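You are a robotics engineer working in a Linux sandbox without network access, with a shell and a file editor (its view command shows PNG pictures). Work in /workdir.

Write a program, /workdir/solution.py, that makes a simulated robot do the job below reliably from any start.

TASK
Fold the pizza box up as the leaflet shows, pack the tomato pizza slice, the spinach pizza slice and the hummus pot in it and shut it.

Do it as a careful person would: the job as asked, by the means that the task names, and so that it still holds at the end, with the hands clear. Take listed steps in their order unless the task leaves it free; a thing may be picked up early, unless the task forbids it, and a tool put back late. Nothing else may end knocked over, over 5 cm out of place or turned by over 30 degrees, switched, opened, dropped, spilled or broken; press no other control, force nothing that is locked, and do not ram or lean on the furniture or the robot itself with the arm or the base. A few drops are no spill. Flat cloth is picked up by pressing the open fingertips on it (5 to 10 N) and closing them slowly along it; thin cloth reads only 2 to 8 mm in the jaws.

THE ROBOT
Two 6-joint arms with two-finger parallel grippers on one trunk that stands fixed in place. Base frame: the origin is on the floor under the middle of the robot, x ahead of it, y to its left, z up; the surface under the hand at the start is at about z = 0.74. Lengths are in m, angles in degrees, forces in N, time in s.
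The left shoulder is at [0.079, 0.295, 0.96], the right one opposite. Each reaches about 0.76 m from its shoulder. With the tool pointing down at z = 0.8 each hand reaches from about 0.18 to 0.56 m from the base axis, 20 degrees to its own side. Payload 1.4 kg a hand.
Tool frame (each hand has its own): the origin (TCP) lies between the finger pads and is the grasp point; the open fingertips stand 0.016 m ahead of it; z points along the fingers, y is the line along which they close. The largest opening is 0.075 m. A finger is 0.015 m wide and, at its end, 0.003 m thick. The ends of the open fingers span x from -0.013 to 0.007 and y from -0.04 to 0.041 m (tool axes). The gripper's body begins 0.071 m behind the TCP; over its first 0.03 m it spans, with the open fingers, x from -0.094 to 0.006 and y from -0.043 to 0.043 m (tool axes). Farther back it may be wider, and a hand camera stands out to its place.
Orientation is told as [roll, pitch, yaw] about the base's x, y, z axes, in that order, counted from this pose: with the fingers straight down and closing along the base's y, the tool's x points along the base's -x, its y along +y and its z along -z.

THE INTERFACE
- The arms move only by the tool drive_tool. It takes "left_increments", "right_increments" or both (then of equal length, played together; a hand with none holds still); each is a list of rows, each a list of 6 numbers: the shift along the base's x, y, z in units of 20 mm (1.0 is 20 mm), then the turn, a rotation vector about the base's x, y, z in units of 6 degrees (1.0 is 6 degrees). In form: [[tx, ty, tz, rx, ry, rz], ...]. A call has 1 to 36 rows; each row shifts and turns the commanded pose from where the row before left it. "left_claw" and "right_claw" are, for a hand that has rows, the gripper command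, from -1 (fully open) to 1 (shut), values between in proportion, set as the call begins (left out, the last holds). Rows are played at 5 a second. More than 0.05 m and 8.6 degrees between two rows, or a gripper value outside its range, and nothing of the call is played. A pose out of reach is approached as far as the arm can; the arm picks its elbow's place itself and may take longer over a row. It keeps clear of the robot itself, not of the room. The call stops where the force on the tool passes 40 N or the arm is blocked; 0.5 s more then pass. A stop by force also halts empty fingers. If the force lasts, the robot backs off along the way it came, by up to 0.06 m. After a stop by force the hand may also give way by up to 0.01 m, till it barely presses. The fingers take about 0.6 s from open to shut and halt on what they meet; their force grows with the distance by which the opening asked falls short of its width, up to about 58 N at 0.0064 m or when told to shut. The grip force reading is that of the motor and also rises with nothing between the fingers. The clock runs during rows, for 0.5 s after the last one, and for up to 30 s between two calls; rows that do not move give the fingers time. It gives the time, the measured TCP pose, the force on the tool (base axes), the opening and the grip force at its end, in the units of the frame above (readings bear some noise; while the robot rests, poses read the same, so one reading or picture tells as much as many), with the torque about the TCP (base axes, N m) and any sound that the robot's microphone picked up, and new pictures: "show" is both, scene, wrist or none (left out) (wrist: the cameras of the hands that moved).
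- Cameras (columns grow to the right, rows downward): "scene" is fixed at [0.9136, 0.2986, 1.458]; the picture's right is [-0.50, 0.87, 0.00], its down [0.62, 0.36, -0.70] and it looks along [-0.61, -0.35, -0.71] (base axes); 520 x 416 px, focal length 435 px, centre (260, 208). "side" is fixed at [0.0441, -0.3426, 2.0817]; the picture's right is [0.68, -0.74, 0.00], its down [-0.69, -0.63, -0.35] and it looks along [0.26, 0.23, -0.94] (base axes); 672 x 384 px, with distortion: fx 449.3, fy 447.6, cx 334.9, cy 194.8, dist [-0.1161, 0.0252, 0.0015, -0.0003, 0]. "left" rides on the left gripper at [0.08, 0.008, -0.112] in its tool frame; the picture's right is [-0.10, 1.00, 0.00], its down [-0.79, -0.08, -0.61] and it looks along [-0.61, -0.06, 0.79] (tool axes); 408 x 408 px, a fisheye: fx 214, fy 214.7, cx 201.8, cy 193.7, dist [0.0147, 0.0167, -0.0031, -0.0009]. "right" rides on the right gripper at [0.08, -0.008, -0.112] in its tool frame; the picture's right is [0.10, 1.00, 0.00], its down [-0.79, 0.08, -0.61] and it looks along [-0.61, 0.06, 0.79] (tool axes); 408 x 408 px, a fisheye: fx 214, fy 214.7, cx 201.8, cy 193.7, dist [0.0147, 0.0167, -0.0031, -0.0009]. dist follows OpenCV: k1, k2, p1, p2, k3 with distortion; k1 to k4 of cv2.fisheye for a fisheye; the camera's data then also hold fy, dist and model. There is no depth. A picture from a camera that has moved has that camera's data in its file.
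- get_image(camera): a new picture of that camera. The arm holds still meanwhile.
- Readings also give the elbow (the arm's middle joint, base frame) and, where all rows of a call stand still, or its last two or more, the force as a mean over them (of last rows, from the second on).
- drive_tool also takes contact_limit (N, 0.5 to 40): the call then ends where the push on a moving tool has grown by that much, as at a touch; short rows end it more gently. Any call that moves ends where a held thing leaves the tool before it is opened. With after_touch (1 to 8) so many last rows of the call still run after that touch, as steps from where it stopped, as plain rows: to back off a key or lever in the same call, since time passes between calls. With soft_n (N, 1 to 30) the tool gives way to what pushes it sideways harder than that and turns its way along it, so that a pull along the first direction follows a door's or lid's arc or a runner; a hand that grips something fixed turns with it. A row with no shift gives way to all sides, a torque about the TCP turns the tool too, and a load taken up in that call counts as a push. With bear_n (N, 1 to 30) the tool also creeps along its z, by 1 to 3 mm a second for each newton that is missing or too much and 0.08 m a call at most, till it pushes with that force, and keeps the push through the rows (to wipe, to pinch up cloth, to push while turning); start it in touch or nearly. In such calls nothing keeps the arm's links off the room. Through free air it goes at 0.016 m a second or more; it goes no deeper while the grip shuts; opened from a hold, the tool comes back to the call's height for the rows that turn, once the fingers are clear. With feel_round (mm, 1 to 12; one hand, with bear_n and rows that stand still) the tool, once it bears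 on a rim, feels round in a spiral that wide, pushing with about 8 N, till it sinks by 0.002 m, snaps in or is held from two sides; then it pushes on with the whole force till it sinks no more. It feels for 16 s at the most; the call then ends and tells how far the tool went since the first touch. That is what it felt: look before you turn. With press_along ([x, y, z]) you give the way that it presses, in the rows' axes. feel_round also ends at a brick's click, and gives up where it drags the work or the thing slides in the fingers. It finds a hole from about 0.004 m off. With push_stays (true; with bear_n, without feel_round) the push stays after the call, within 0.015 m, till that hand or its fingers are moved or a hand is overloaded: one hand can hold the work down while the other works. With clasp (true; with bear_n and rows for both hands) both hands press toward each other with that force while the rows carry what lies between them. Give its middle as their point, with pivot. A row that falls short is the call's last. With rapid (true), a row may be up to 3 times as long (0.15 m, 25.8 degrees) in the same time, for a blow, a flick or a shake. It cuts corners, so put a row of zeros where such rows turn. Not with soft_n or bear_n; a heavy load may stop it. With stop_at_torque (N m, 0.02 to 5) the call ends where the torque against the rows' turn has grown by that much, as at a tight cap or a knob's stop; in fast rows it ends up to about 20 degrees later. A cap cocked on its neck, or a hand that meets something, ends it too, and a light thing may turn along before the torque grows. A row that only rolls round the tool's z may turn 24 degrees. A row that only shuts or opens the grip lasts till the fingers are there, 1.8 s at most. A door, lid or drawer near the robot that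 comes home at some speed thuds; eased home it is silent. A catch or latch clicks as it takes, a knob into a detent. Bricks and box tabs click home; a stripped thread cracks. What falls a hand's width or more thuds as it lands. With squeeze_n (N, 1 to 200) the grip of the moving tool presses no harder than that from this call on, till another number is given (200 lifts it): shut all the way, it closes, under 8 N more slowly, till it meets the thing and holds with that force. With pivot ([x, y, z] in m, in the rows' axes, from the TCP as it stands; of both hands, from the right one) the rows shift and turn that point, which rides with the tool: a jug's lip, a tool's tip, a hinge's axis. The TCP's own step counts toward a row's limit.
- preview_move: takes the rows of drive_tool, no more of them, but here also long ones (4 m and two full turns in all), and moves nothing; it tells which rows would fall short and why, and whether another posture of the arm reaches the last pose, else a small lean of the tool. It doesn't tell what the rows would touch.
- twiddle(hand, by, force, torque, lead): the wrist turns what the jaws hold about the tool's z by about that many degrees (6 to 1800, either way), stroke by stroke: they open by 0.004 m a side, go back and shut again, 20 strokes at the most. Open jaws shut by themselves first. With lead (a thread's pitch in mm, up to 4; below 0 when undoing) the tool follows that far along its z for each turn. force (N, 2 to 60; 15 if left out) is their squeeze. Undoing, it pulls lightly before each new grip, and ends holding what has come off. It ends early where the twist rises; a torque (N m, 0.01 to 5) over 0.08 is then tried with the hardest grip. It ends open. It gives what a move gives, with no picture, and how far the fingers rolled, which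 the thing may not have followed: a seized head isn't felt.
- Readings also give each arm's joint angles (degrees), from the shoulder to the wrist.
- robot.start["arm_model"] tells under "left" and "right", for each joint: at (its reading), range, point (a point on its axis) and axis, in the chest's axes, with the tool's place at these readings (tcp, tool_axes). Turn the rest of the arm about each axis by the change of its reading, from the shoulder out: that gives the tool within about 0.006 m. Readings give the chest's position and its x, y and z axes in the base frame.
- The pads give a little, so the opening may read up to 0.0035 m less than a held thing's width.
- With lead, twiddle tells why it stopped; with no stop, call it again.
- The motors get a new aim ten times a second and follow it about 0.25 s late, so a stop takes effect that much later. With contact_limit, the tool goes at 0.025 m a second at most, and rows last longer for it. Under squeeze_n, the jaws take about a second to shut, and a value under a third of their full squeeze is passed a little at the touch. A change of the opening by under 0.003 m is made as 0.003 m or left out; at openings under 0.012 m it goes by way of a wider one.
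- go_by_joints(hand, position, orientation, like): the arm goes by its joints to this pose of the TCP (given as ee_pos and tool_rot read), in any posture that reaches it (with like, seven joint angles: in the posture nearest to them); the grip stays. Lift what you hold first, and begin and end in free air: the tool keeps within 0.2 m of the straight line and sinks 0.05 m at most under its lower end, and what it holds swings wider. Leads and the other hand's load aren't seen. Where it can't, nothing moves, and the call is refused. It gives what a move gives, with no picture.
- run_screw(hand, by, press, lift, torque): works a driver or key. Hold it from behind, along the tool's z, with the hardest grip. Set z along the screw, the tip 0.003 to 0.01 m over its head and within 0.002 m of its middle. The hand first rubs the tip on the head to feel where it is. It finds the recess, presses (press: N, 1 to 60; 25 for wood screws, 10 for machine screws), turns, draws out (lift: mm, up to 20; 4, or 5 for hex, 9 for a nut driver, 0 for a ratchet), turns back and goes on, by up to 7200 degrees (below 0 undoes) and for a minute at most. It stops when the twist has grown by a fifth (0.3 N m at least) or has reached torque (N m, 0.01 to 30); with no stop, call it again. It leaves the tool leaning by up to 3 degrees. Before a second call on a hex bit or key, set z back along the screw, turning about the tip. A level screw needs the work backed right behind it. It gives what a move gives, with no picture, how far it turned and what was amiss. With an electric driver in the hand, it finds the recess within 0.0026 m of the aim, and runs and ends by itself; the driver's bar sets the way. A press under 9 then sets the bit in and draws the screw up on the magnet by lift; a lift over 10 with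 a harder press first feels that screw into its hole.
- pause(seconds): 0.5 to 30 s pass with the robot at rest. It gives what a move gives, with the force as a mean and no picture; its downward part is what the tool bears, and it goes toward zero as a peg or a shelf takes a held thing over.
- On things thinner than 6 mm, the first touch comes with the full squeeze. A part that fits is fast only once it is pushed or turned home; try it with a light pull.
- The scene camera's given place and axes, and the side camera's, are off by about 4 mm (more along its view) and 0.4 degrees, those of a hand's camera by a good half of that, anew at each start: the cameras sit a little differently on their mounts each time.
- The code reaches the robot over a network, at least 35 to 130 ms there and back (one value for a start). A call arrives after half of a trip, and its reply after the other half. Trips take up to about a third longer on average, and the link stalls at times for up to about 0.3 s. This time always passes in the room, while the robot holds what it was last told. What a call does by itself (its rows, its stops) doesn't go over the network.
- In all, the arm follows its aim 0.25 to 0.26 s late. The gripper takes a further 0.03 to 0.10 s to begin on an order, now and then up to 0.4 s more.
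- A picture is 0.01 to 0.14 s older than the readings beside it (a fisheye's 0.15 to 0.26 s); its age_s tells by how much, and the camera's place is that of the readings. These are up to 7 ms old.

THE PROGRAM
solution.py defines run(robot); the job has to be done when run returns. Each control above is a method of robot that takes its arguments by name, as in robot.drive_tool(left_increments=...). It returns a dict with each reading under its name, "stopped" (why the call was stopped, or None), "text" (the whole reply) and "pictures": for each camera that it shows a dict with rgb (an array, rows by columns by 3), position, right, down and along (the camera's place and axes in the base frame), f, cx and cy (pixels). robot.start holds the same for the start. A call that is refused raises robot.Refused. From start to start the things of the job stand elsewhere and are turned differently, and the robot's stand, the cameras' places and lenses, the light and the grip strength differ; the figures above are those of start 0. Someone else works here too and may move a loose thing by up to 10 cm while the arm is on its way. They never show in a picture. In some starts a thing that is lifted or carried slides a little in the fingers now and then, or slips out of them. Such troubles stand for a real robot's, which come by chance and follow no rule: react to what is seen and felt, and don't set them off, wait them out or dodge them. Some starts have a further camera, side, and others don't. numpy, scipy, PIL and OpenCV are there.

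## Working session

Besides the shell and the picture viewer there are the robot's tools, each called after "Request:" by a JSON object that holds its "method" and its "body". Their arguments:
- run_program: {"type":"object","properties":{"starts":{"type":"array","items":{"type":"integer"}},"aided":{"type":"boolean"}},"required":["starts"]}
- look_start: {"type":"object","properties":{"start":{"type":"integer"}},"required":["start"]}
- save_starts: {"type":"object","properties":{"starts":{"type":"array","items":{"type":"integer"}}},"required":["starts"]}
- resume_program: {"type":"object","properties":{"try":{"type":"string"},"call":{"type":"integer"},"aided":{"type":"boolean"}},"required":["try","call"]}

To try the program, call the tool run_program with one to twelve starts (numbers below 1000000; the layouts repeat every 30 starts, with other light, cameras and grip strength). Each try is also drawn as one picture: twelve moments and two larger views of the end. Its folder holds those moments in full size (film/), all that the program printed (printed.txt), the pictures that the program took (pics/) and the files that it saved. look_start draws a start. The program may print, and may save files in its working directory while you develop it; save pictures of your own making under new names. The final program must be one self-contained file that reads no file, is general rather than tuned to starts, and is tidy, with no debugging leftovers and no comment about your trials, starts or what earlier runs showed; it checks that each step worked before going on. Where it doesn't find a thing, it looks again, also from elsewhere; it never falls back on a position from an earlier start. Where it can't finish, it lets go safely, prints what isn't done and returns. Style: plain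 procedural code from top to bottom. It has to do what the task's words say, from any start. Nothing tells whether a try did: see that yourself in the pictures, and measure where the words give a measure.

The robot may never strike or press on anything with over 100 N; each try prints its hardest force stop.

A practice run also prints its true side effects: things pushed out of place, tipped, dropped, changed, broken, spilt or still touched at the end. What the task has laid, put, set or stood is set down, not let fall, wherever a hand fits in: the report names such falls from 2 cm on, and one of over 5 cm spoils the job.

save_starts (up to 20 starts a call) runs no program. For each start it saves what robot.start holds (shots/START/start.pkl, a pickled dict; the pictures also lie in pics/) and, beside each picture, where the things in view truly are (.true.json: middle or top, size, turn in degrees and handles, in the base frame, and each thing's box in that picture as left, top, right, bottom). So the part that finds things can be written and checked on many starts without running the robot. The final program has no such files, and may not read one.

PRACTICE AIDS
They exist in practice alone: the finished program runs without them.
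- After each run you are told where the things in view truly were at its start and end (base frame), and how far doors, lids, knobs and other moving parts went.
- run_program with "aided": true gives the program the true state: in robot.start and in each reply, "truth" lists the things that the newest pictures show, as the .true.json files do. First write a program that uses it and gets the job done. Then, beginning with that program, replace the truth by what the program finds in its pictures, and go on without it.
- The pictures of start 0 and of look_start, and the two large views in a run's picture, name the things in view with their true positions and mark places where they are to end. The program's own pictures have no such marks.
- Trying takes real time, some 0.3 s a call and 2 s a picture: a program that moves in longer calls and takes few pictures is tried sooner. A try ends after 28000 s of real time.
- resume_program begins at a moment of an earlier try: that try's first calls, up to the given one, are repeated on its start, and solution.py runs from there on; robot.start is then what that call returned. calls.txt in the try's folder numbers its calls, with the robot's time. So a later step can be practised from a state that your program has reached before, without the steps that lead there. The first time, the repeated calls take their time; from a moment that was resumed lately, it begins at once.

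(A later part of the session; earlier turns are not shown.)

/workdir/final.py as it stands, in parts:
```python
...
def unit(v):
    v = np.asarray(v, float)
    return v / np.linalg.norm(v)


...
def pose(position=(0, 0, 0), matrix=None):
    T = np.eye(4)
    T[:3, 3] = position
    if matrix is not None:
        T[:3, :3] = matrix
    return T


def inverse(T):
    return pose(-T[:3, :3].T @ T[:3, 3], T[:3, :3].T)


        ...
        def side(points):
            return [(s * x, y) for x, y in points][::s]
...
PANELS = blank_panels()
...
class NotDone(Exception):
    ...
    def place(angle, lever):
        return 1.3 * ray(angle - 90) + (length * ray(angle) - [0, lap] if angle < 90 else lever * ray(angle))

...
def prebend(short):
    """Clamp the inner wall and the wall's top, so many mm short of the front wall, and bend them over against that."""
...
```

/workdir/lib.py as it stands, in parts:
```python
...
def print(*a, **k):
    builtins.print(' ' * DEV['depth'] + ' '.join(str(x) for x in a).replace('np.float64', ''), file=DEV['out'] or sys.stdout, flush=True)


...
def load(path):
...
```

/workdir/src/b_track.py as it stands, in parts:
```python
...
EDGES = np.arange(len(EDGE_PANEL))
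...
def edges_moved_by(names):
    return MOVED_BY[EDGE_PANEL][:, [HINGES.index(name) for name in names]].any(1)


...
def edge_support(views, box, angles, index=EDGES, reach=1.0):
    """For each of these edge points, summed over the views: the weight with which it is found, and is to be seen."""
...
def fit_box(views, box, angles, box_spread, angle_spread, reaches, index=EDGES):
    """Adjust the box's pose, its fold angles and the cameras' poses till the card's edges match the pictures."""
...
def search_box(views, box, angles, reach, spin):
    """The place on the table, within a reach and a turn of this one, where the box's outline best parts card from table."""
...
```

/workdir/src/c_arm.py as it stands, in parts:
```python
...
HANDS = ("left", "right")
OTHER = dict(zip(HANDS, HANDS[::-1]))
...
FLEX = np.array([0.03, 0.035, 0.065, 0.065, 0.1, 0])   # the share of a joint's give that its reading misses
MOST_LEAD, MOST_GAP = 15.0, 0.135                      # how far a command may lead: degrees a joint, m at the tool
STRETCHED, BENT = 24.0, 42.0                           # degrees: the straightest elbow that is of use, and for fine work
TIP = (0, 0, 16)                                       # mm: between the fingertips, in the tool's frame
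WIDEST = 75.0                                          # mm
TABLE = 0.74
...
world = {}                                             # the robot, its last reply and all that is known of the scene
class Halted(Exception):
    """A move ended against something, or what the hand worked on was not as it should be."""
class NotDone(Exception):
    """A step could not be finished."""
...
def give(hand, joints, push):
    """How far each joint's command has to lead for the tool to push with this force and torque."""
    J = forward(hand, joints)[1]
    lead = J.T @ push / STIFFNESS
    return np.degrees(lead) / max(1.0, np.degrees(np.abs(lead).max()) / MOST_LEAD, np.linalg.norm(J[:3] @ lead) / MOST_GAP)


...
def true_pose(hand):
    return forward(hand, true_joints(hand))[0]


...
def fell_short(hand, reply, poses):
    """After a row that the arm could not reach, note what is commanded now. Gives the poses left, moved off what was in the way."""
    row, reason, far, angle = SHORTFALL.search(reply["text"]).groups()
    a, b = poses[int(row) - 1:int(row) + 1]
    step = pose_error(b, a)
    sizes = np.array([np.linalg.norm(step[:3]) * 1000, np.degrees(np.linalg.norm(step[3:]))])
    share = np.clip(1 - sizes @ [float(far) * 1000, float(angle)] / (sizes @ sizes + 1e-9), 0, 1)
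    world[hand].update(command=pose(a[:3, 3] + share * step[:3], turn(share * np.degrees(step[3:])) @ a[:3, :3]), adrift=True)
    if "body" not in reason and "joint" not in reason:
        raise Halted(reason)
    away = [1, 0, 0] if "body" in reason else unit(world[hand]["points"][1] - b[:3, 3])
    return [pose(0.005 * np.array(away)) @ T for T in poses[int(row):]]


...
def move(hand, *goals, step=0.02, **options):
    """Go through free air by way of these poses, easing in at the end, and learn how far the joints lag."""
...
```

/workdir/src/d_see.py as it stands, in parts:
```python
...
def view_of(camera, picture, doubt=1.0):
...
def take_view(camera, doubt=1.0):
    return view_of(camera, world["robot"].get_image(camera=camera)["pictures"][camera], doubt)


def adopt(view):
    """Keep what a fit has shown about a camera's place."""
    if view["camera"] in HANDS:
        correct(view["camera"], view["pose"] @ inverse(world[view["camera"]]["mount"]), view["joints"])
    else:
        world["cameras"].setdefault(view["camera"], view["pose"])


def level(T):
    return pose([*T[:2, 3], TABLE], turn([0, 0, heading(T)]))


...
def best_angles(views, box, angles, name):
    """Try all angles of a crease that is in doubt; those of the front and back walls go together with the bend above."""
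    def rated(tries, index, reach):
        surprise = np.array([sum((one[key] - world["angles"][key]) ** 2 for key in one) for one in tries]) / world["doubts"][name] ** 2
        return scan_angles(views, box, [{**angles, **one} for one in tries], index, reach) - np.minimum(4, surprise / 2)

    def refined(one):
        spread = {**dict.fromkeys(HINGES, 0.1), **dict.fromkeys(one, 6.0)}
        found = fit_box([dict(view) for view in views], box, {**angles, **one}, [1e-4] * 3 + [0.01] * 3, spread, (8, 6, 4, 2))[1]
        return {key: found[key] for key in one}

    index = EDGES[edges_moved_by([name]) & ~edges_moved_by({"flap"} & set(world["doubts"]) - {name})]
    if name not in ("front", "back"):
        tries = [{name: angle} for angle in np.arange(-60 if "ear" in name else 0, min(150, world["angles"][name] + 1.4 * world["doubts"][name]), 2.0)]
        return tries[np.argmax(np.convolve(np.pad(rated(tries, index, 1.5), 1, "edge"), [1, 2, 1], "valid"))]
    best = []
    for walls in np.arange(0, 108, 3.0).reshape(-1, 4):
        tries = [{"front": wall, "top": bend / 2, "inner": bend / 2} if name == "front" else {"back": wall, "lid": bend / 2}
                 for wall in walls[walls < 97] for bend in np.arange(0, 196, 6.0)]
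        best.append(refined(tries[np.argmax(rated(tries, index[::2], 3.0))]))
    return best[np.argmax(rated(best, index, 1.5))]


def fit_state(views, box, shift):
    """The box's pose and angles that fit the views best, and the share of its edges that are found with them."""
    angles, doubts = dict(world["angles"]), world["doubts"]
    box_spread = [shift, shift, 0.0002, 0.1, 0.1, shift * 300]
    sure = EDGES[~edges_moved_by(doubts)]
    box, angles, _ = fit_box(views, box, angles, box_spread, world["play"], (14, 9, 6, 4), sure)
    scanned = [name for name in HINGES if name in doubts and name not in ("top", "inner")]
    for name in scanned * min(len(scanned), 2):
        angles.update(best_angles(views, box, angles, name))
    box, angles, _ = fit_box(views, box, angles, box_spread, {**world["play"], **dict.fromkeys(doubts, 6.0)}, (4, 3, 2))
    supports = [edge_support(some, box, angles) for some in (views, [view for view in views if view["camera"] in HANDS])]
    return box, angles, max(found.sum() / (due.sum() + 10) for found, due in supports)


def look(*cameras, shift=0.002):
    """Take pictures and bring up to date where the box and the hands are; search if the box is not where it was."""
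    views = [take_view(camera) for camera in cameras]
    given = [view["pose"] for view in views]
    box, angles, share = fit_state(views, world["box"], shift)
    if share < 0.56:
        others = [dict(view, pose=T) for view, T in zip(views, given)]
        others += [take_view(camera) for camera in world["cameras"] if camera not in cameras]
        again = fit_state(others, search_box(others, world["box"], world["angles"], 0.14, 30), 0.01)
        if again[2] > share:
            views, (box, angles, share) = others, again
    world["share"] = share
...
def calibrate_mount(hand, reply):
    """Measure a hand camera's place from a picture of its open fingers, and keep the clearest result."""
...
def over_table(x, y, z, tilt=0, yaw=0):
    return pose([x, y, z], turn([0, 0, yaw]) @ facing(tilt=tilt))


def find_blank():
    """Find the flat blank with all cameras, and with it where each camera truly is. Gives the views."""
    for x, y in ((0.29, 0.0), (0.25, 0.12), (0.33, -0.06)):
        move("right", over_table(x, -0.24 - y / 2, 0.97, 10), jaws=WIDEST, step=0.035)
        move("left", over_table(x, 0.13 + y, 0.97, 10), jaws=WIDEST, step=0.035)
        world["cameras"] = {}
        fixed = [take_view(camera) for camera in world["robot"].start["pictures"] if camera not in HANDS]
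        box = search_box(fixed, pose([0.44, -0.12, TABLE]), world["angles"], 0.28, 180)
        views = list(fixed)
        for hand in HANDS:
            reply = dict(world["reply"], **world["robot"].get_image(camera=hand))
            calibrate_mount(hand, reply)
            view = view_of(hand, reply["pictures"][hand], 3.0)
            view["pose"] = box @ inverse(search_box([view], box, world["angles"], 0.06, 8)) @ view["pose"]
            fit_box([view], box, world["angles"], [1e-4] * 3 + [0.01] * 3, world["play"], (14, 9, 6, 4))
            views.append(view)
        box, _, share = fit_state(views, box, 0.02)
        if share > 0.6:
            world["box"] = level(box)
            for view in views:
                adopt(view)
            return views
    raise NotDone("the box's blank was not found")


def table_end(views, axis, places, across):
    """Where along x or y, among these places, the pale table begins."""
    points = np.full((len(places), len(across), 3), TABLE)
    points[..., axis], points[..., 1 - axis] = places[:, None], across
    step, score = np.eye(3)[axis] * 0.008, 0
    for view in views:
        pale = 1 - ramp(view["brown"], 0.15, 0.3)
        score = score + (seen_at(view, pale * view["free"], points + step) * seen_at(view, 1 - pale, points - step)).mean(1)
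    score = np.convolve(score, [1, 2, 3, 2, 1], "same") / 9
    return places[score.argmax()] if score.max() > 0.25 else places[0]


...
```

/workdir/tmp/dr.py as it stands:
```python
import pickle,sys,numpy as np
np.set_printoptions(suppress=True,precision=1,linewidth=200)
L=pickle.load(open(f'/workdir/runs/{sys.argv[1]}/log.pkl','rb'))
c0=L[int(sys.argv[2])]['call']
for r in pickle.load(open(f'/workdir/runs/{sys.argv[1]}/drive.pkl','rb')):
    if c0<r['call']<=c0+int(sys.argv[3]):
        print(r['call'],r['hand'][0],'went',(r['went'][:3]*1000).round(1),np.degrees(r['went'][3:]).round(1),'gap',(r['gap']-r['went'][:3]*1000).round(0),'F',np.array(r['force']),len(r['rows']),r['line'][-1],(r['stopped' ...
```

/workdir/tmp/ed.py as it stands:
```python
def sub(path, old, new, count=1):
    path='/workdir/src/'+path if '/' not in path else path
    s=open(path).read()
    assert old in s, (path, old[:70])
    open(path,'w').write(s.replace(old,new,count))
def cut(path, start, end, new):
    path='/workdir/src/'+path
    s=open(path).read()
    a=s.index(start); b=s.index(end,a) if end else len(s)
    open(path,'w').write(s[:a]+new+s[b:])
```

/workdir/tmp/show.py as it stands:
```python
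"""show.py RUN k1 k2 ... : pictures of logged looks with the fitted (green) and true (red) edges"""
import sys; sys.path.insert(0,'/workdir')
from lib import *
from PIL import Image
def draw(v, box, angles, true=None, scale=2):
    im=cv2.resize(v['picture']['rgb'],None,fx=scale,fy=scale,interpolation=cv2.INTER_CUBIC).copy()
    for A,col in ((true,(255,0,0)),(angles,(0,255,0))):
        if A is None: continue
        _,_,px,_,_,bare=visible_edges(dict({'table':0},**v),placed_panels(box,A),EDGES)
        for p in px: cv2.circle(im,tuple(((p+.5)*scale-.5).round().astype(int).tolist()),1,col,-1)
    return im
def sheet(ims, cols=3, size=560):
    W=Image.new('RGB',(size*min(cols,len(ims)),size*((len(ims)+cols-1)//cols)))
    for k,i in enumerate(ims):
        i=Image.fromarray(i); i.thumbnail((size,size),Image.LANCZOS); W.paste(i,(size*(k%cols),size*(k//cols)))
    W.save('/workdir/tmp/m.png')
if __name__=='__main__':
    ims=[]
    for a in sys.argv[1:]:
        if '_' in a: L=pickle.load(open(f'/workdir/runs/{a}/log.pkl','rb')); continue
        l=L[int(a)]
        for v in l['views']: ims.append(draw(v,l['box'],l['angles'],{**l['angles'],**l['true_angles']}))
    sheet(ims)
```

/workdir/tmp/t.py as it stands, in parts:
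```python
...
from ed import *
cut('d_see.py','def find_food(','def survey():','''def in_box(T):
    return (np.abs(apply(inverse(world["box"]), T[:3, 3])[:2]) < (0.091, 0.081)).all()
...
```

```bash
cd /workdir; sed -i "s/,'F',np.array/,'lead',r['lead'],'F',np.array/" tmp/dr.py; sed -i "s/^c0=\(.*\)/c0=\1; print('joints',L[int(sys.argv[2])]['views'][0].get('joints'), L[int(sys.argv[2])]['true_box'][:2,3]*1000, L[int(sys.argv[2])]['box'][:2,3]*1000)/" tmp/dr.py; python3 tmp/dr.py 104_start26 42 6; echo; python3 tmp/dr.py 104_start23 57 7; python3 - <<'EOF'
import pickle,numpy as np
np.set_printoptions(suppress=True,precision=2,linewidth=200)
for k in (23,26,21):
    s=pickle.load(open(f'/workdir/runs/104_start{k}/05_fold_front.pkl','rb'))
    print(k,s['world']['right']['offset'],s['world']['right']['lag'][0],s['world']['right']['lag'][1])
print(s['world']['right']['range'], s['world']['reply']['right_joint angles'])
EOF
```

```text
joints [  9.6  45.8  74.6  64.8  77.3 -86.3] [377. -51.] [375.6 -62.3]
443 r went [  1.2   0.9 -64.2] [-0.2  0.5 -1.1] gap [ 4.  1. -8.] lead [  0.2   7.3   4.2 -12.4  -0.1   2. ] F [-3.4 -0.2  4.1] 11 move:828 
444 r went [0.2 0.9 0.2] [ 0.  -0.   0.1] gap [ 8.  2. -0.] lead [ 0.2 -0.3  0.5 -2.5 -0.1  0.2] F [-3.9 -1.7  3.7] 3 settle:858 
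445 r went [ 0.4 -2.6  0.4] [ 0.   0.  -0.2] gap [ 8.  1. -1.] lead [-0.4 -0.3  0.4 -2.4 -0.1  0.2] F [-3.8  0.1  3.3] 3 settle:858 
446 r went [-0.4  1.   0.1] [-0.  -0.   0.1] gap [ 8.  2. -1.] lead [ 0.1 -0.3  0.6 -2.6 -0.1  0.2] F [-2.8 -0.8  2.5] 3 settle:858 
447 r went [ 0.1  0.9 -0.1] [ 0.  -0.   0.1] gap [ 8.  2. -1.] lead [ 0.2 -0.4  0.7 -2.7 -0.1  0.2] F [ 1.9 -0.1  2.8] 3 settle:858 
448 r went [-4.2 -0.2 -0.9] [ 0.2 -0.8 -0. ] gap [-30.  -3.  -1.] lead [ 0.2 -1.8  4.7  2.2 -0.3  1.6] F [6.6 0.5 3.2] 10 go:1420 

joints [  9.1  49.7  80.5  53.2  89.9 -86.4] [366. -71.] [366.4 -64.6]
587 r went [ 4.2  3.4 -6.2] [ 0.2 -0.8  0.3] gap [12.  6. -1.] lead [ 0.7  1.6 -1.5 -3.  -0.4 -0.2] F [-9.3 -1.4  3.7] 6 move:828 
588 r went [ 0.3 -0.4  0.2] [-0.1 -0.1  0. ] gap [17.  2.  8.] lead [-0.2 -0.4 -1.6 -1.4 -0.1 -0.2] F [-4.8 -0.7  0.4] 3 settle:858 
589 r went [ 0.2 -0.4 -0.3] [-0.   0.  -0.1] gap [17.  2.  8.] lead [-0.1 -0.5 -1.5 -1.5 -0.  -0.2] F [-5.1 -0.9  0.3] 3 settle:858 
590 r went [0.2 1.3 0.5] [ 0.1 -0.1  0.2] gap [16.  5.  8.] lead [ 0.4 -0.4 -1.7 -1.2 -0.1 -0.2] F [-4.3 -1.9  0. ] 3 settle:858 
591 r went [ 0.7 -0.5 -0.2] [ 0.  -0.1 -0.1] gap [16.  2.  8.] lead [-0.1 -0.5 -1.4 -1.4 -0.1 -0.2] F [-4.9 -0.5  0.4] 3 settle:858 
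592 r went [ 0.8  0.7 -6.2] [-0.1 -0.   0.2] gap [11.  3. -3.] lead [ 0.2  1.6 -1.1 -2.7 -0.1 -0.1] F [-9.8 -1.5  3.3] 8 move:828 
593 r went [-0.9  1.  -0.9] [ 0.4  0.1 -0.2] gap [ -8.   9. -30.] lead [-0.   3.3  0.9 -2.8 -4.   0.3] F [-6.8 -2.  11.6] 5 first_lift:1356 
23 [ 1.37 -3.02  4.05 -5.9  -0.81 -0.78] [0.39 0.92 0.76 0.47 0.56 0.29] [-0.45 -1.22 -0.69 -0.69 -0.74 -0.78]
26 [-0.01  0.02 -0.26  1.    3.31  1.88] [0.35 0.84 0.55 1.08 0.64 0.59] [-0.31 -1.55 -1.1  -0.3  -0.92 -0.54]
21 [ 0.87 -2.24  3.36 -6.08 -0.45 -1.35] [0.33 1.29 0.38 0.63 0.72 0.62] [-0.21 -1.09 -1.25 -0.62 -0.84 -0.46]
[[-148.  173.]
 [ -88.  118.]
 [  24.  175.]
 [ -88.   88.]
 [   2.  178.]
 [-118.  118.]] [3.5, -9.7, 0.0, 110.6, 68.8, 92.0, 5.5]
```

```bash
cd /workdir; sed -i 's/def sheet(ims, cols=3, size=560)/def sheet(ims, cols=3, size=420)/' tmp/show.py; python3 tmp/show.py 104_start26 42 104_start23 57 56; python3 - <<'EOF'
import pickle
for k in (23,26,24,21,22,20):
    s=pickle.load(open(f'/workdir/runs/104_start{k}/01_survey.pkl','rb'))
    print(k,[(t['centre'],t['size'],t['yaw']) for n,t in s['things'].items() if 'leaf' in n], s['things']['pizza box']['centre'], round(s['world']['wall'],3), round(s['world']['far limit'],3))
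EOF
```

```text
23 [] [0.428, -0.204, 0.741] -0.624 0.632
26 [] [0.434, -0.175, 0.741] -0.588 0.639
24 [] [0.509, -0.148, 0.741] -0.638 0.727
21 [] [0.339, -0.117, 0.741] -0.578 0.538
22 [] [0.411, 0.02, 0.741] -0.472 0.596
20 [] [0.453, -0.101, 0.741] -0.532 0.643
```

View /workdir/tmp/m.png

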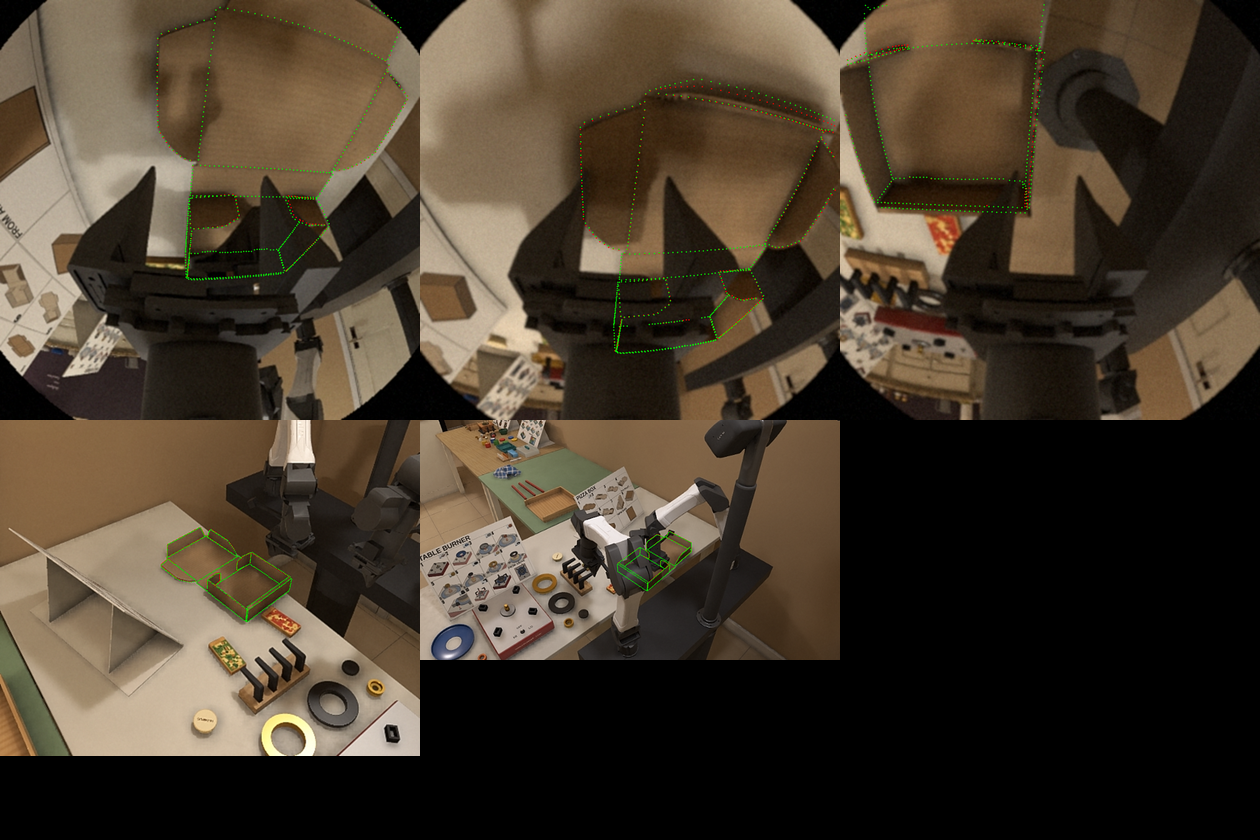

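```bash
cd /workdir; grep -h "look#5[5-9] \|look#60" runs/104_start23/out.txt | cut -c1-120; grep -h "look#4[0-3] " runs/104_start26/out.txt | cut -c1-120; python3 - <<'EOF'
import re,glob,collections,numpy as np
np.set_printoptions(suppress=True,precision=1,linewidth=200)
D=collections.defaultdict(list)
for f in glob.glob('/workdir/runs/10[04]_start*/out.txt'):
    if any(x in f for x in('start19','104_start25','104_start27')): continue
    ctx=None
    for l in open(f):
        if l.strip().startswith('>'): ctx=' '.join(l.split()[1:4]); ctx=re.sub(r' -?\d+','',ctx); continue
        m=re.search(r'look#\d+ (\w+) [\d.]+ corr \[([^\]]*)\]',l)
        if m and ctx: D[ctx].append([float(x) for x in m[2].split()]); ctx=None
for k,v in D.items():
    v=np.array(v)
    if len(v)>4: print(f'{k:28s}',len(v),'mean',v.mean(0),'sd',v.std(0),'max',np.abs(v).max(0))
EOF
```

```text
  look#55 right 0.82 corr [2. 3. 3.] box [0.363, -0.067] 6 err [3. 9.] 0.9  
  look#56 right,scene,side 0.89 corr [-1.  1.  2.] box [0.366, -0.071] 5 err [0. 5.] 0.5  
  look#57 right 0.66 corr [ -6.  -3. -10.] box [0.366, -0.071] 5 err [1. 6.] 0.9  OFF {flap: 71/75}
  look#58 right 0.81 corr [-2. -3.  1.] box [0.376, -0.08] 11 err [2. 5.] 0.4  OFF {flap: 70/75}
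  look#59 right 0.83 corr [-1. -2. -1.] box [0.387, -0.089] 17 err [3. 6.] 0.1  
  look#60 left 0.83 corr [2. 3. 3.] box [0.383, -0.088] 15 err [4. 3.] 1.8 {fw: 16} OFF {nbe: 89/83, fw: 8/16}
  look#40 right 0.74 corr [ 2. -2. -1.] box [0.377, -0.055] 5 err [-2. -9.] 0.0 {fw: 15} 
  look#41 left 0.73 corr [-1.  3.  6.] box [0.377, -0.051] 5 err [ -4. -12.] 0.0 {flap: 15} OFF {nbe: 88/83}
  look#42 right 0.84 corr [-1. -2. -0.] box [0.377, -0.051] 5 err [ -2. -11.] 0.2  OFF {nbe: 88/83}
  look#43 right 0.57 corr [-1. -1. -1.] box [0.377, -0.051] 5 err [-3. -9.] 0.3 {fw: 8} OFF {nbe: 88/83, fw: 160/8}
survey                       20 mean [ 0.1 -1.9  1.2] sd [0.9 2.5 0.7] max [2. 6. 2.]
press_down right             42 mean [ 0.5 -0.9 -0.2] sd [1.4 2.  5.1] max [ 5.  5. 11.]
first_lift near side         23 mean [ 0.9 -0.5 -0.3] sd [1.3 1.8 1.9] max [3. 4. 5.]
press_down left              94 mean [0.6 1.3 0. ] sd [2.2 2.1 3.4] max [7. 6. 7.]
sweep near side              15 mean [-0.1  0.   0.6] sd [1.9 0.7 2.8] max [3. 1. 6.]
carry_box                    44 mean [0.1 0.6 0.7] sd [2.1 2.  2.5] max [10.  5.  6.]
first_lift far side          24 mean [-1.  -0.6 -1.3] sd [2.9 3.  5.7] max [ 9.  6. 14.]
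first_lift inner             15 mean [ 1.1 -2.1 -1.7] sd [1.8 1.7 1.7] max [4. 5. 5.]
sweep far side               15 mean [-0.9  2.5  2.3] sd [1.1 1.7 1.2] max [3. 6. 4.]
twist_ear far back           15 mean [-0.8  0.7  0.3] sd [2.1 3.  4.8] max [ 4.  8. 14.]
twist_ear near back          15 mean [0.6 0.5 1. ] sd [1.9 1.8 3.4] max [4. 5. 8.]
twist_ear near front         15 mean [ 1.3  0.3 -0.9] sd [2.5 1.8 1.4] max [7. 4. 4.]
twist_ear far front          15 mean [-0.8 -1.7 -3.8] sd [2.  1.7 3.3] max [6. 5. 9.]
scoop                        15 mean [-0.1 -0.7 -0.9] sd [1.3 0.7 1. ] max [2. 2. 2.]
prebend                      15 mean [-0.9  0.5  0.7] sd [1.3 0.5 1.4] max [3. 1. 4.]
roll                         17 mean [0.1 0.4 1.6] sd [1.2 0.5 1.2] max [2. 1. 4.]
seat                         13 mean [ 1.  -0.8 -5.8] sd [1.5 0.8 2.3] max [ 5.  2. 11.]
first_lift near wing         16 mean [-0.9  0.6  0.8] sd [1.7 1.5 1.5] max [5. 3. 4.]
first_lift far wing          38 mean [ 0.5  0.4 -1.1] sd [2.5 2.1 4. ] max [ 7.  6. 13.]
first_lift flap              15 mean [ 0.5 -0.4 -0.5] sd [2.5 1.9 1.6] max [6. 4. 4.]
sweep far wing               18 mean [-0.4 -0.1  0.2] sd [1.7 1.5 2.4] max [4. 3. 6.]
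sweep near wing              13 mean [ 0.5 -0.8  1.5] sd [2.3 1.9 2.3] max [5. 5. 4.]
sweep flap                   17 mean [-0.1  3.  -0.7] sd [1.5 2.2 2.9] max [3. 7. 6.]
raise_back                   10 mean [-0.8  0.  -0.2] sd [1.2 1.6 1.6] max [3. 3. 3.]
put tomato pizza             13 mean [ 0.7  0.8 -0.7] sd [2.  1.4 4.3] max [4. 3. 9.]
put spinach pizza            8 mean [1.6 0.1 3.8] sd [0.7 1.6 2.3] max [3. 3. 8.]
put hummus pot               9 mean [-0.4 -0.6  1.2] sd [2.1 1.1 3.1] max [4. 3. 6.]
lower_lid                    7 mean [ 1.7 -0.9  2.9] sd [2.4 1.  2.4] max [5. 2. 5.]
tuck                         7 mean [0.7 0.7 0.4] sd [0.7 0.5 1.8] max [2. 1. 3.]
draw_in hummus pot           6 mean [-0.2  1.  -0.8] sd [0.4 1.5 2.3] max [1. 4. 6.]
```

```bash
cd /workdir; python3 - <<'EOF'
import pickle,glob,collections,numpy as np
np.set_printoptions(suppress=True,precision=1,linewidth=200)
D=collections.defaultdict(list)
for f in sorted(glob.glob('/workdir/runs/10[04]_start*/drive.pkl')):
    R=pickle.load(open(f,'rb')); i=0
    while i<len(R):
        r=R[i]
        if r['line'][-1].startswith('settle'):
            j=i; tot=np.zeros(3)
            while j<len(R) and R[j]['line'][-1].startswith('settle'): tot+=R[j]['went'][:3]*1000; j+=1
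            names=[x.split(':')[0] for x in r['line']]
            g=R[j-1]['gap']-R[j-1]['went'][:3]*1000
            D[(names[-3],names[-2])].append((tot,j-i,g,f.split('/')[-2][2:].replace('_start','/'),r['call']))
            i=j
        else: i+=1
for k,v in D.items():
    t=np.array([x[0] for x in v]); n=np.array([x[1] for x in v])
    print(k,len(v),'mean',t.mean(0),'sd',t.std(0),'max',np.abs(t).max(0),'n',np.bincount(n,minlength=5)[1:])
for k in D:
    if k[1] in('sweep','first_lift'):
        print(k,[(x[3],x[4],x[0].round().astype(int).tolist(),x[2].round().astype(int).tolist()) for x in D[k] if x[1]>=4][:14])
EOF
```

```text
('raise_side', 'press_down') 31 mean [-0.2  0.1 -0.9] sd [2.  1.2 2.5] max [8.6 3.9 7.8] n [ 8  6  1 16]
('start_panel', 'first_lift') 122 mean [-0.6 -0.1 -0.6] sd [2.8 1.5 2.2] max [10.3  6.7  8.2] n [15 14 10 83]
('raise_side', 'sweep') 22 mean [ 0.7  0.7 -0.7] sd [1.7 1.1 1.8] max [3.5 3.8 5.4] n [15  1  3  3]
('fold_ears', 'press_down') 15 mean [ 0.7 -0.3 -0. ] sd [2.2 1.1 1.6] max [4.5 2.  2.6] n [5 0 1 9]
('fold_ears', 'twist_ear') 49 mean [ 0.2 -0.2 -0.9] sd [1.8 1.5 2.4] max [5.5 4.6 8.2] n [20  8  0 17  1  1  0  1  0  0  1]
('fold_front', 'scoop') 10 mean [-0.1 -0.3 -1.1] sd [1.5 0.9 1.3] max [3.9 1.8 2.8] n [5 0 1 4]
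('fold_front', 'seat') 12 mean [-0.8  1.3 -2. ] sd [2.  2.4 2. ] max [4.5 5.  7.1] n [ 0  2  0 10]
('raise_lid_parts', 'press_down') 16 mean [-1.4  1.2 -2.4] sd [0.9 1.2 1.4] max [2.7 3.2 5. ] n [3 4 0 9]
('raise_lid_parts', 'sweep') 43 mean [1.  0.4 0.2] sd [2.4 0.8 1. ] max [10.7  2.4  3.6] n [ 7  1  0 35]
('stand_back', 'press_down') 4 mean [-1.1  0.4 -0.9] sd [2.2 1.7 1.8] max [4.5 2.8 3.8] n [1 1 1 1]
('fetch', 'pick') 70 mean [0.  0.1 0.6] sd [2.6 1.4 4.3] max [10.2  5.4 16.6] n [13  9  6 42]
('set_down', 'lower') 63 mean [ 0.7 -0.5  1.1] sd [2.6 2.2 2.4] max [14.2  7.5  9.4] n [13  8  4 38]
('put', 'lower') 9 mean [-0.1  0.2 -0.7] sd [1.  1.2 1.7] max [1.8 2.6 2.8] n [1 4 1 3]
('place_box', 'carry_box') 46 mean [ 0.3  0.1 -0.1] sd [1.7 1.5 0.9] max [5.7 3.9 3.1] n [15  3  1 27]
('fold_front', 'press_down') 10 mean [-0.3  0.2 -0.2] sd [1.8 0.9 1.3] max [2.6 1.6 2.1] n [0 2 0 8]
('fold_front', 'prebend') 13 mean [-0.5 -0.2 -0. ] sd [1.6 0.9 1. ] max [3.7 2.1 2.1] n [0 2 3 8]
('stand_back', 'raise_back') 8 mean [1.3 0.  0.5] sd [2.6 0.6 0.7] max [6.5 1.1 1.6] n [1 0 0 7]
('fetch', 'draw_in') 19 mean [-0.   0.3 -0.7] sd [2.8 1.7 4.6] max [5.  3.9 9.3] n [7 0 4 8]
('shut_lid', 'tuck') 2 mean [1.1 0.1 0.8] sd [1.6 0.3 0.5] max [2.7 0.4 1.3] n [0 1 0 1]
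('slide_blank', 'press_down') 4 mean [-0.3 -1.3 -2. ] sd [1.9 0.8 1.7] max [2.8 2.3 4.6] n [4 0 0 0]
('start_panel', 'first_lift') [('0/11', 98, [-6, 0, -6], [-3, -1, -8]), ('0/11', 339, [4, 0, 2], [3, 1, 4]), ('0/11', 361, [-2, 0, -1], [-2, 0, -5]), ('0/11', 378, [-1, 0, -2], [-2, 0, -5]), ('0/11', 397, [-1, 0, -2], [-1, 0, -4]), ('0/11', 419, [-1, 0, -1], [-3, 1, 2]), ('0/12', 102, [-1, -1, -2], [2, 0, 1]), ('0/12', 124, [0, 0, -1], [-4, -2, -2]), ('0/12', 397, [-3, -1, -3], [-1, -3, -6]), ('0/14', 27, [1, 2, 0], [-7, -2, -6]), ('0/15', 162, [3, 2, 0], [0, -5, -6]), ('0/15', 432, [-2, 0, 1], [2, 0, 7]), ('0/15', 454, [-1, 1, -1], [-5, -2, -6]), ('0/15', 470, [-3, 0, 2], [2, 0, 7])]
('raise_side', 'sweep') [('4/20', 251, [0, 0, -1], [-3, -1, -9]), ('4/24', 177, [0, 0, 1], [6, 1, 5]), ('4/25', 171, [-2, 0, -4], [-1, 3, 1])]
('raise_lid_parts', 'sweep') [('0/11', 467, [-1, 2, -1], [-1, 0, -5]), ('0/14', 412, [4, 2, 0], [-5, 3, -10]), ('0/17', 514, [11, 2, 0], [12, 0, 7]), ('0/17', 542, [1, 1, 0], [11, -2, 5]), ('0/17', 577, [0, 0, 0], [10, -3, -6]), ('0/17', 630, [4, 1, 0], [7, 0, 3]), ('0/18', 583, [0, 1, -1], [9, 2, 3]), ('0/18', 638, [0, -1, 1], [5, 1, 0]), ('0/9', 556, [0, 0, 1], [18, 3, 11]), ('0/9', 586, [1, 1, 0], [7, -3, 5]), ('0/9', 621, [0, 1, 1], [7, -4, 3]), ('0/9', 657, [1, 0, 0], [7, -4, 3]), ('4/21', 486, [1, 0, -1], [9, 1, 9]), ('4/21', 513, [1, 1, 0], [17, 5, 8])]
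```

```bash
cd /workdir; python3 - <<'EOF'
import re,glob,pickle,numpy as np
np.set_printoptions(suppress=True,precision=0,linewidth=200)
for d in sorted(glob.glob('/workdir/runs/10[04]_start*')):
    try: L=pickle.load(open(d+'/log.pkl','rb'))
    except Exception: continue
    T=open(d+'/out.txt').read(); out=[]
    for m in re.finditer(r'> first_lift far side.*\n.*look#(\d+) .*corr \[(.*?)\].*\n.*pinched (\S+), inner finger at \[(.*)\]',T):
        l=L[int(m[1])]; out.append(f"J3 {l['views'][0]['joints'][2]:.0f} corr {np.array(m[2].replace('.','').split(),float)} p {m[3]} z {m[4].split()[2]}")
    for m in list(re.finditer(r'> prebend.*\n.*look#(\d+) ',T))[:1]:
        l=L[int(m[1])]; out.append(f"prebend J3 {l['views'][0]['joints'][2]:.0f} box {l['box'][:2,3]*1000}")
    print(d[-11:].replace('_start','/'),'; '.join(out).replace('. ',' ').replace('.]',']'))
EOF
```

```text
100/10 
100/11 J3 60 corr [1 2 1] p -1.4 z 0.9; prebend J3 133 box [ 397 -163]
100/12 J3 56 corr [-0  0  2] p -2.0 z 1.2; prebend J3 129 box [ 409 -152]
100/13 
100/14 J3 56 corr [-0  2  5] p -2.4 z 1.5; prebend J3 130 box [ 393 -141]
100/15 J3 52 corr [-0 -2  2] p -3.2 z 1.8; J3 54 corr [-0  3  4] p 0.9 z 1.9; prebend J3 135 box [ 379 -136]
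100/16 
100/17 J3 50 corr [-2  2 -6] p -2.9 z 3.; prebend J3 133 box [ 384 -136]
100/18 J3 54 corr [ 0 -4  0] p -0.7 z 3.; J3 56 corr [ 5 -0  1] p -4.5 z 2.8; prebend J3 131 box [ 391 -142]
100/19 
/100/8 
/100/9 J3 59 corr [ 2  3 14] p -6.8 z -0.4; J3 61 corr [ 0 -2  2] p -2.1 z 1.7; prebend J3 127 box [ 389 -168]
104/13 
104/19 J3 34 corr [ 0 -0 -1] p -2.9 z 1.4
104/20 J3 47 corr [-6 -3 -9] p 2.6 z 7.; J3 48 corr [ 0  0 -1] p 2.0 z 5.4; J3 46 corr [-2  1 -2] p -43.6 z 3.3; J3 47 corr [ -9  -6 -13] p -46.4 z 4.1; J3 50 corr [ 1  5 -4] p 8.1 z 1.7; prebend J3 133 box [ 384 -135]
104/21 J3 57 corr [ -4  -6 -11] p 4.6 z 1.3; J3 57 corr [ 4 -1  3] p 6.4 z 3.5; prebend J3 126 box [ 381 -159]
104/22 J3 58 corr [-2 -1 -7] p 4.7 z 2.6; J3 59 corr [ 1 -1 -0] p 4.9 z 2.3; prebend J3 126 box [ 385 -132]
104/23 J3 68 corr [-4 -5 -6] p -3.5 z 3.1; prebend J3 130 box [ 341 -192]
104/24 J3 45 corr [-2  1 -3] p 1.6 z 2.3; prebend J3 107 box [ 381 -161]
104/25 J3 51 corr [-6 -4 -6] p 0.1 z 1.3; prebend J3 119 box [ 392 -172]
104/26 J3 61 corr [-1  3  2] p -3.4 z 2.9; prebend J3 132 box [ 383 -137]
104/27 J3 66 corr [-0 -1  3] p 3.5 z 1.3
104/28 J3 48 corr [-2 -5 -7] p 1.9 z 3.5; prebend J3 132 box [ 397 -119]
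104/29 J3 54 corr [-3 -0  1] p -1.1 z 1.6; prebend J3 129 box [ 398 -146]
```

```bash
cd /workdir; python3 - <<'EOF'
import sys; sys.path.insert(0,'/workdir/tmp')
from ed import *
# gap cap
sub('c_arm.py','''MOST_LEAD, MOST_GAP = 15.0, 0.135                      # how far a command may lead: degrees a joint, m at the tool
''','''MOST_LEAD = 15.0                                       # degrees by which a joint's command may lead
MOST_GAP = (0.106, 0.135)                              # m at the tool, under a weak and a strong push; more counts as blocked
''')
sub('c_arm.py','''    return np.degrees(lead) / max(1.0, np.degrees(np.abs(lead).max()) / MOST_LEAD, np.linalg.norm(J[:3] @ lead) / MOST_GAP)
''','''    gap = np.linalg.norm(J[:3] @ lead) + 1e-9
    most = np.interp(np.linalg.norm(push[:3]) * min(1, MOST_GAP[1] / gap), (20, 24), MOST_GAP)
    return np.degrees(lead) / max(1.0, np.degrees(np.abs(lead).max()) / MOST_LEAD, gap / most)
''')
sub('c_arm.py','''    if "body" not in reason and "joint" not in reason:
        raise Halted(reason)
    away = [1, 0, 0] if "body" in reason else unit(world[hand]["points"][1] - b[:3, 3])
    return [pose(0.005 * np.array(away)) @ T for T in poses[int(row):]]
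''','''    if "other arm" in reason:
        away = unit((true_pose(hand) - true_pose(OTHER[hand]))[:3, 3] * [1, 1, 0])
    else:
        away = np.array([1.0, 0, 0]) if "body" in reason else unit(world[hand]["points"][1] - b[:3, 3])
    return [pose(0.005 * away) @ T for T in poses[int(row):]]
''')
# looking
sub('d_see.py','''        tries = [{name: angle} for angle in np.arange(-60 if "ear" in name else 0, min(150, world["angles"][name] + 1.4 * world["doubts"][name]), 2.0)]
        return tries[np.argmax(np.convolve(np.pad(rated(tries, index, 1.5), 1, "edge"), [1, 2, 1], "valid"))]
''','''        ears = [key for key in world["doubts"] if PANELS[key][0] == name and " ear" in key]
        steps = np.arange(-60 if " ear" in name else 0, np.clip(world["angles"][name] + 1.4 * world["doubts"][name], 100, 150), 2.0)
        tries = [{name: angle, **dict.fromkeys(ears, bend)} for bend in (0, -10, -20, -32)[:4 if ears else 1] for angle in steps]
        return tries[np.argmax(np.convolve(np.pad(rated(tries, index, 1.5), 1, "edge"), [1, 2, 1], "valid"))]
''')
sub('d_see.py','''    supports = [edge_support(some, box, angles) for some in (views, [view for view in views if view["camera"] in HANDS])]
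    return box, angles, max(found.sum() / (due.sum() + 10) for found, due in supports)


def look(*cameras, shift=0.002):
    """Take pictures and bring up to date where the box and the hands are; search if the box is not where it was."""
    views = [take_view(camera) for camera in cameras]
    given = [view["pose"] for view in views]
    box, angles, share = fit_state(views, world["box"], shift)
    if share < 0.56:
        others = [dict(view, pose=T) for view, T in zip(views, given)]
        others += [take_view(camera) for camera in world["cameras"] if camera not in cameras]
        again = fit_state(others, search_box(others, world["box"], world["angles"], 0.14, 30), 0.01)
        if again[2] > share:
''','''    return box, angles, max(share_found(some, box, angles) for some in (views, [view for view in views if view["camera"] in HANDS]))


def share_found(views, box, angles, index=EDGES):
    found, due = edge_support(views, box, angles, index)
    return found.sum() / (due.sum() + 10)


def registered(view, box):
    """The view with its camera's pose sought afresh, if that rides on a hand, for a box at this place."""
    if view["camera"] not in HANDS:
        return dict(view, pose=view["given"])
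    angles, sure = world["angles"], EDGES[~edges_moved_by(world["doubts"])]
    seen = search_box([dict(view, pose=view["given"])], box, angles, 0.06, 8)
    tries = [dict(view, pose=T @ view["given"]) for T in (np.eye(4), box @ inverse(seen))]
    for one in tries:
        fit_box([one], box, angles, [1e-4] * 3 + [0.01] * 3, world["play"], (14, 9, 6, 4, 3), sure)
    return max(tries, key=lambda one: share_found([one], box, angles, sure))


def look(*cameras, shift=0.002):
    """Take pictures and bring up to date where the box and the hands are; search if the box is not where it was."""
    views = [take_view(camera) for camera in cameras]
    box, angles, share = fit_state(views, world["box"], shift)
    if share < 0.56:
        others = [dict(view, pose=view["given"]) for view in views]
        others += [take_view(camera) for camera in world["cameras"] if camera not in cameras]
        found = search_box(others, world["box"], world["angles"], 0.14, 30)
        again = fit_state(others, found, 0.01)
        if min(share_found([view], *again[:2]) for view in others[:len(views)]) < 0.5:
            others = [registered(view, again[0]) for view in others]
            again = fit_state(others, again[0], 0.005)
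        if again[2] > share:
''')
cut('d_see.py','def find_blank():','def table_end','''def find_blank():
    """Find the flat blank with all cameras, and with it where each camera truly is. Gives the views."""
    for x, y in ((0.29, 0.0), (0.25, 0.12), (0.33, -0.06)):
        move("right", over_table(x, -0.27 - y / 2, 0.98, 10), jaws=WIDEST, step=0.035)
        move("left", over_table(x, 0.16 + y, 0.98, 10), jaws=WIDEST, step=0.035)
        world["cameras"] = {}
        views = [take_view(camera) for camera in world["robot"].start["pictures"] if camera not in HANDS]
        box = search_box(views, pose([0.44, -0.12, TABLE]), world["angles"], 0.28, 180)
        for hand, side in zip(HANDS[::-1], (-0.2, 0.1)):
            move(hand, over_table(np.clip(box[0, 3] - 0.04, 0.3, 0.42), np.clip(box[1, 3], -0.2, 0) + side, 0.96, 15), step=0.035)
        for hand in HANDS:
            reply = dict(world["reply"], **world["robot"].get_image(camera=hand))
            calibrate_mount(hand, reply)
            views.append(registered(view_of(hand, reply["pictures"][hand], 3.0), box))
        box = fit_state(views, box, 0.02)[0]
        if min(share_found([view], box, world["angles"]) for view in views[-2:]) > 0.6:
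            world["box"] = level(box)
            for view in views:
                adopt(view)
            return views
    raise NotDone("the box's blank was not found")


''')
EOF
grep -n '"ear" in\|"ear" not' src/*.py
```

```text
(no output)
```

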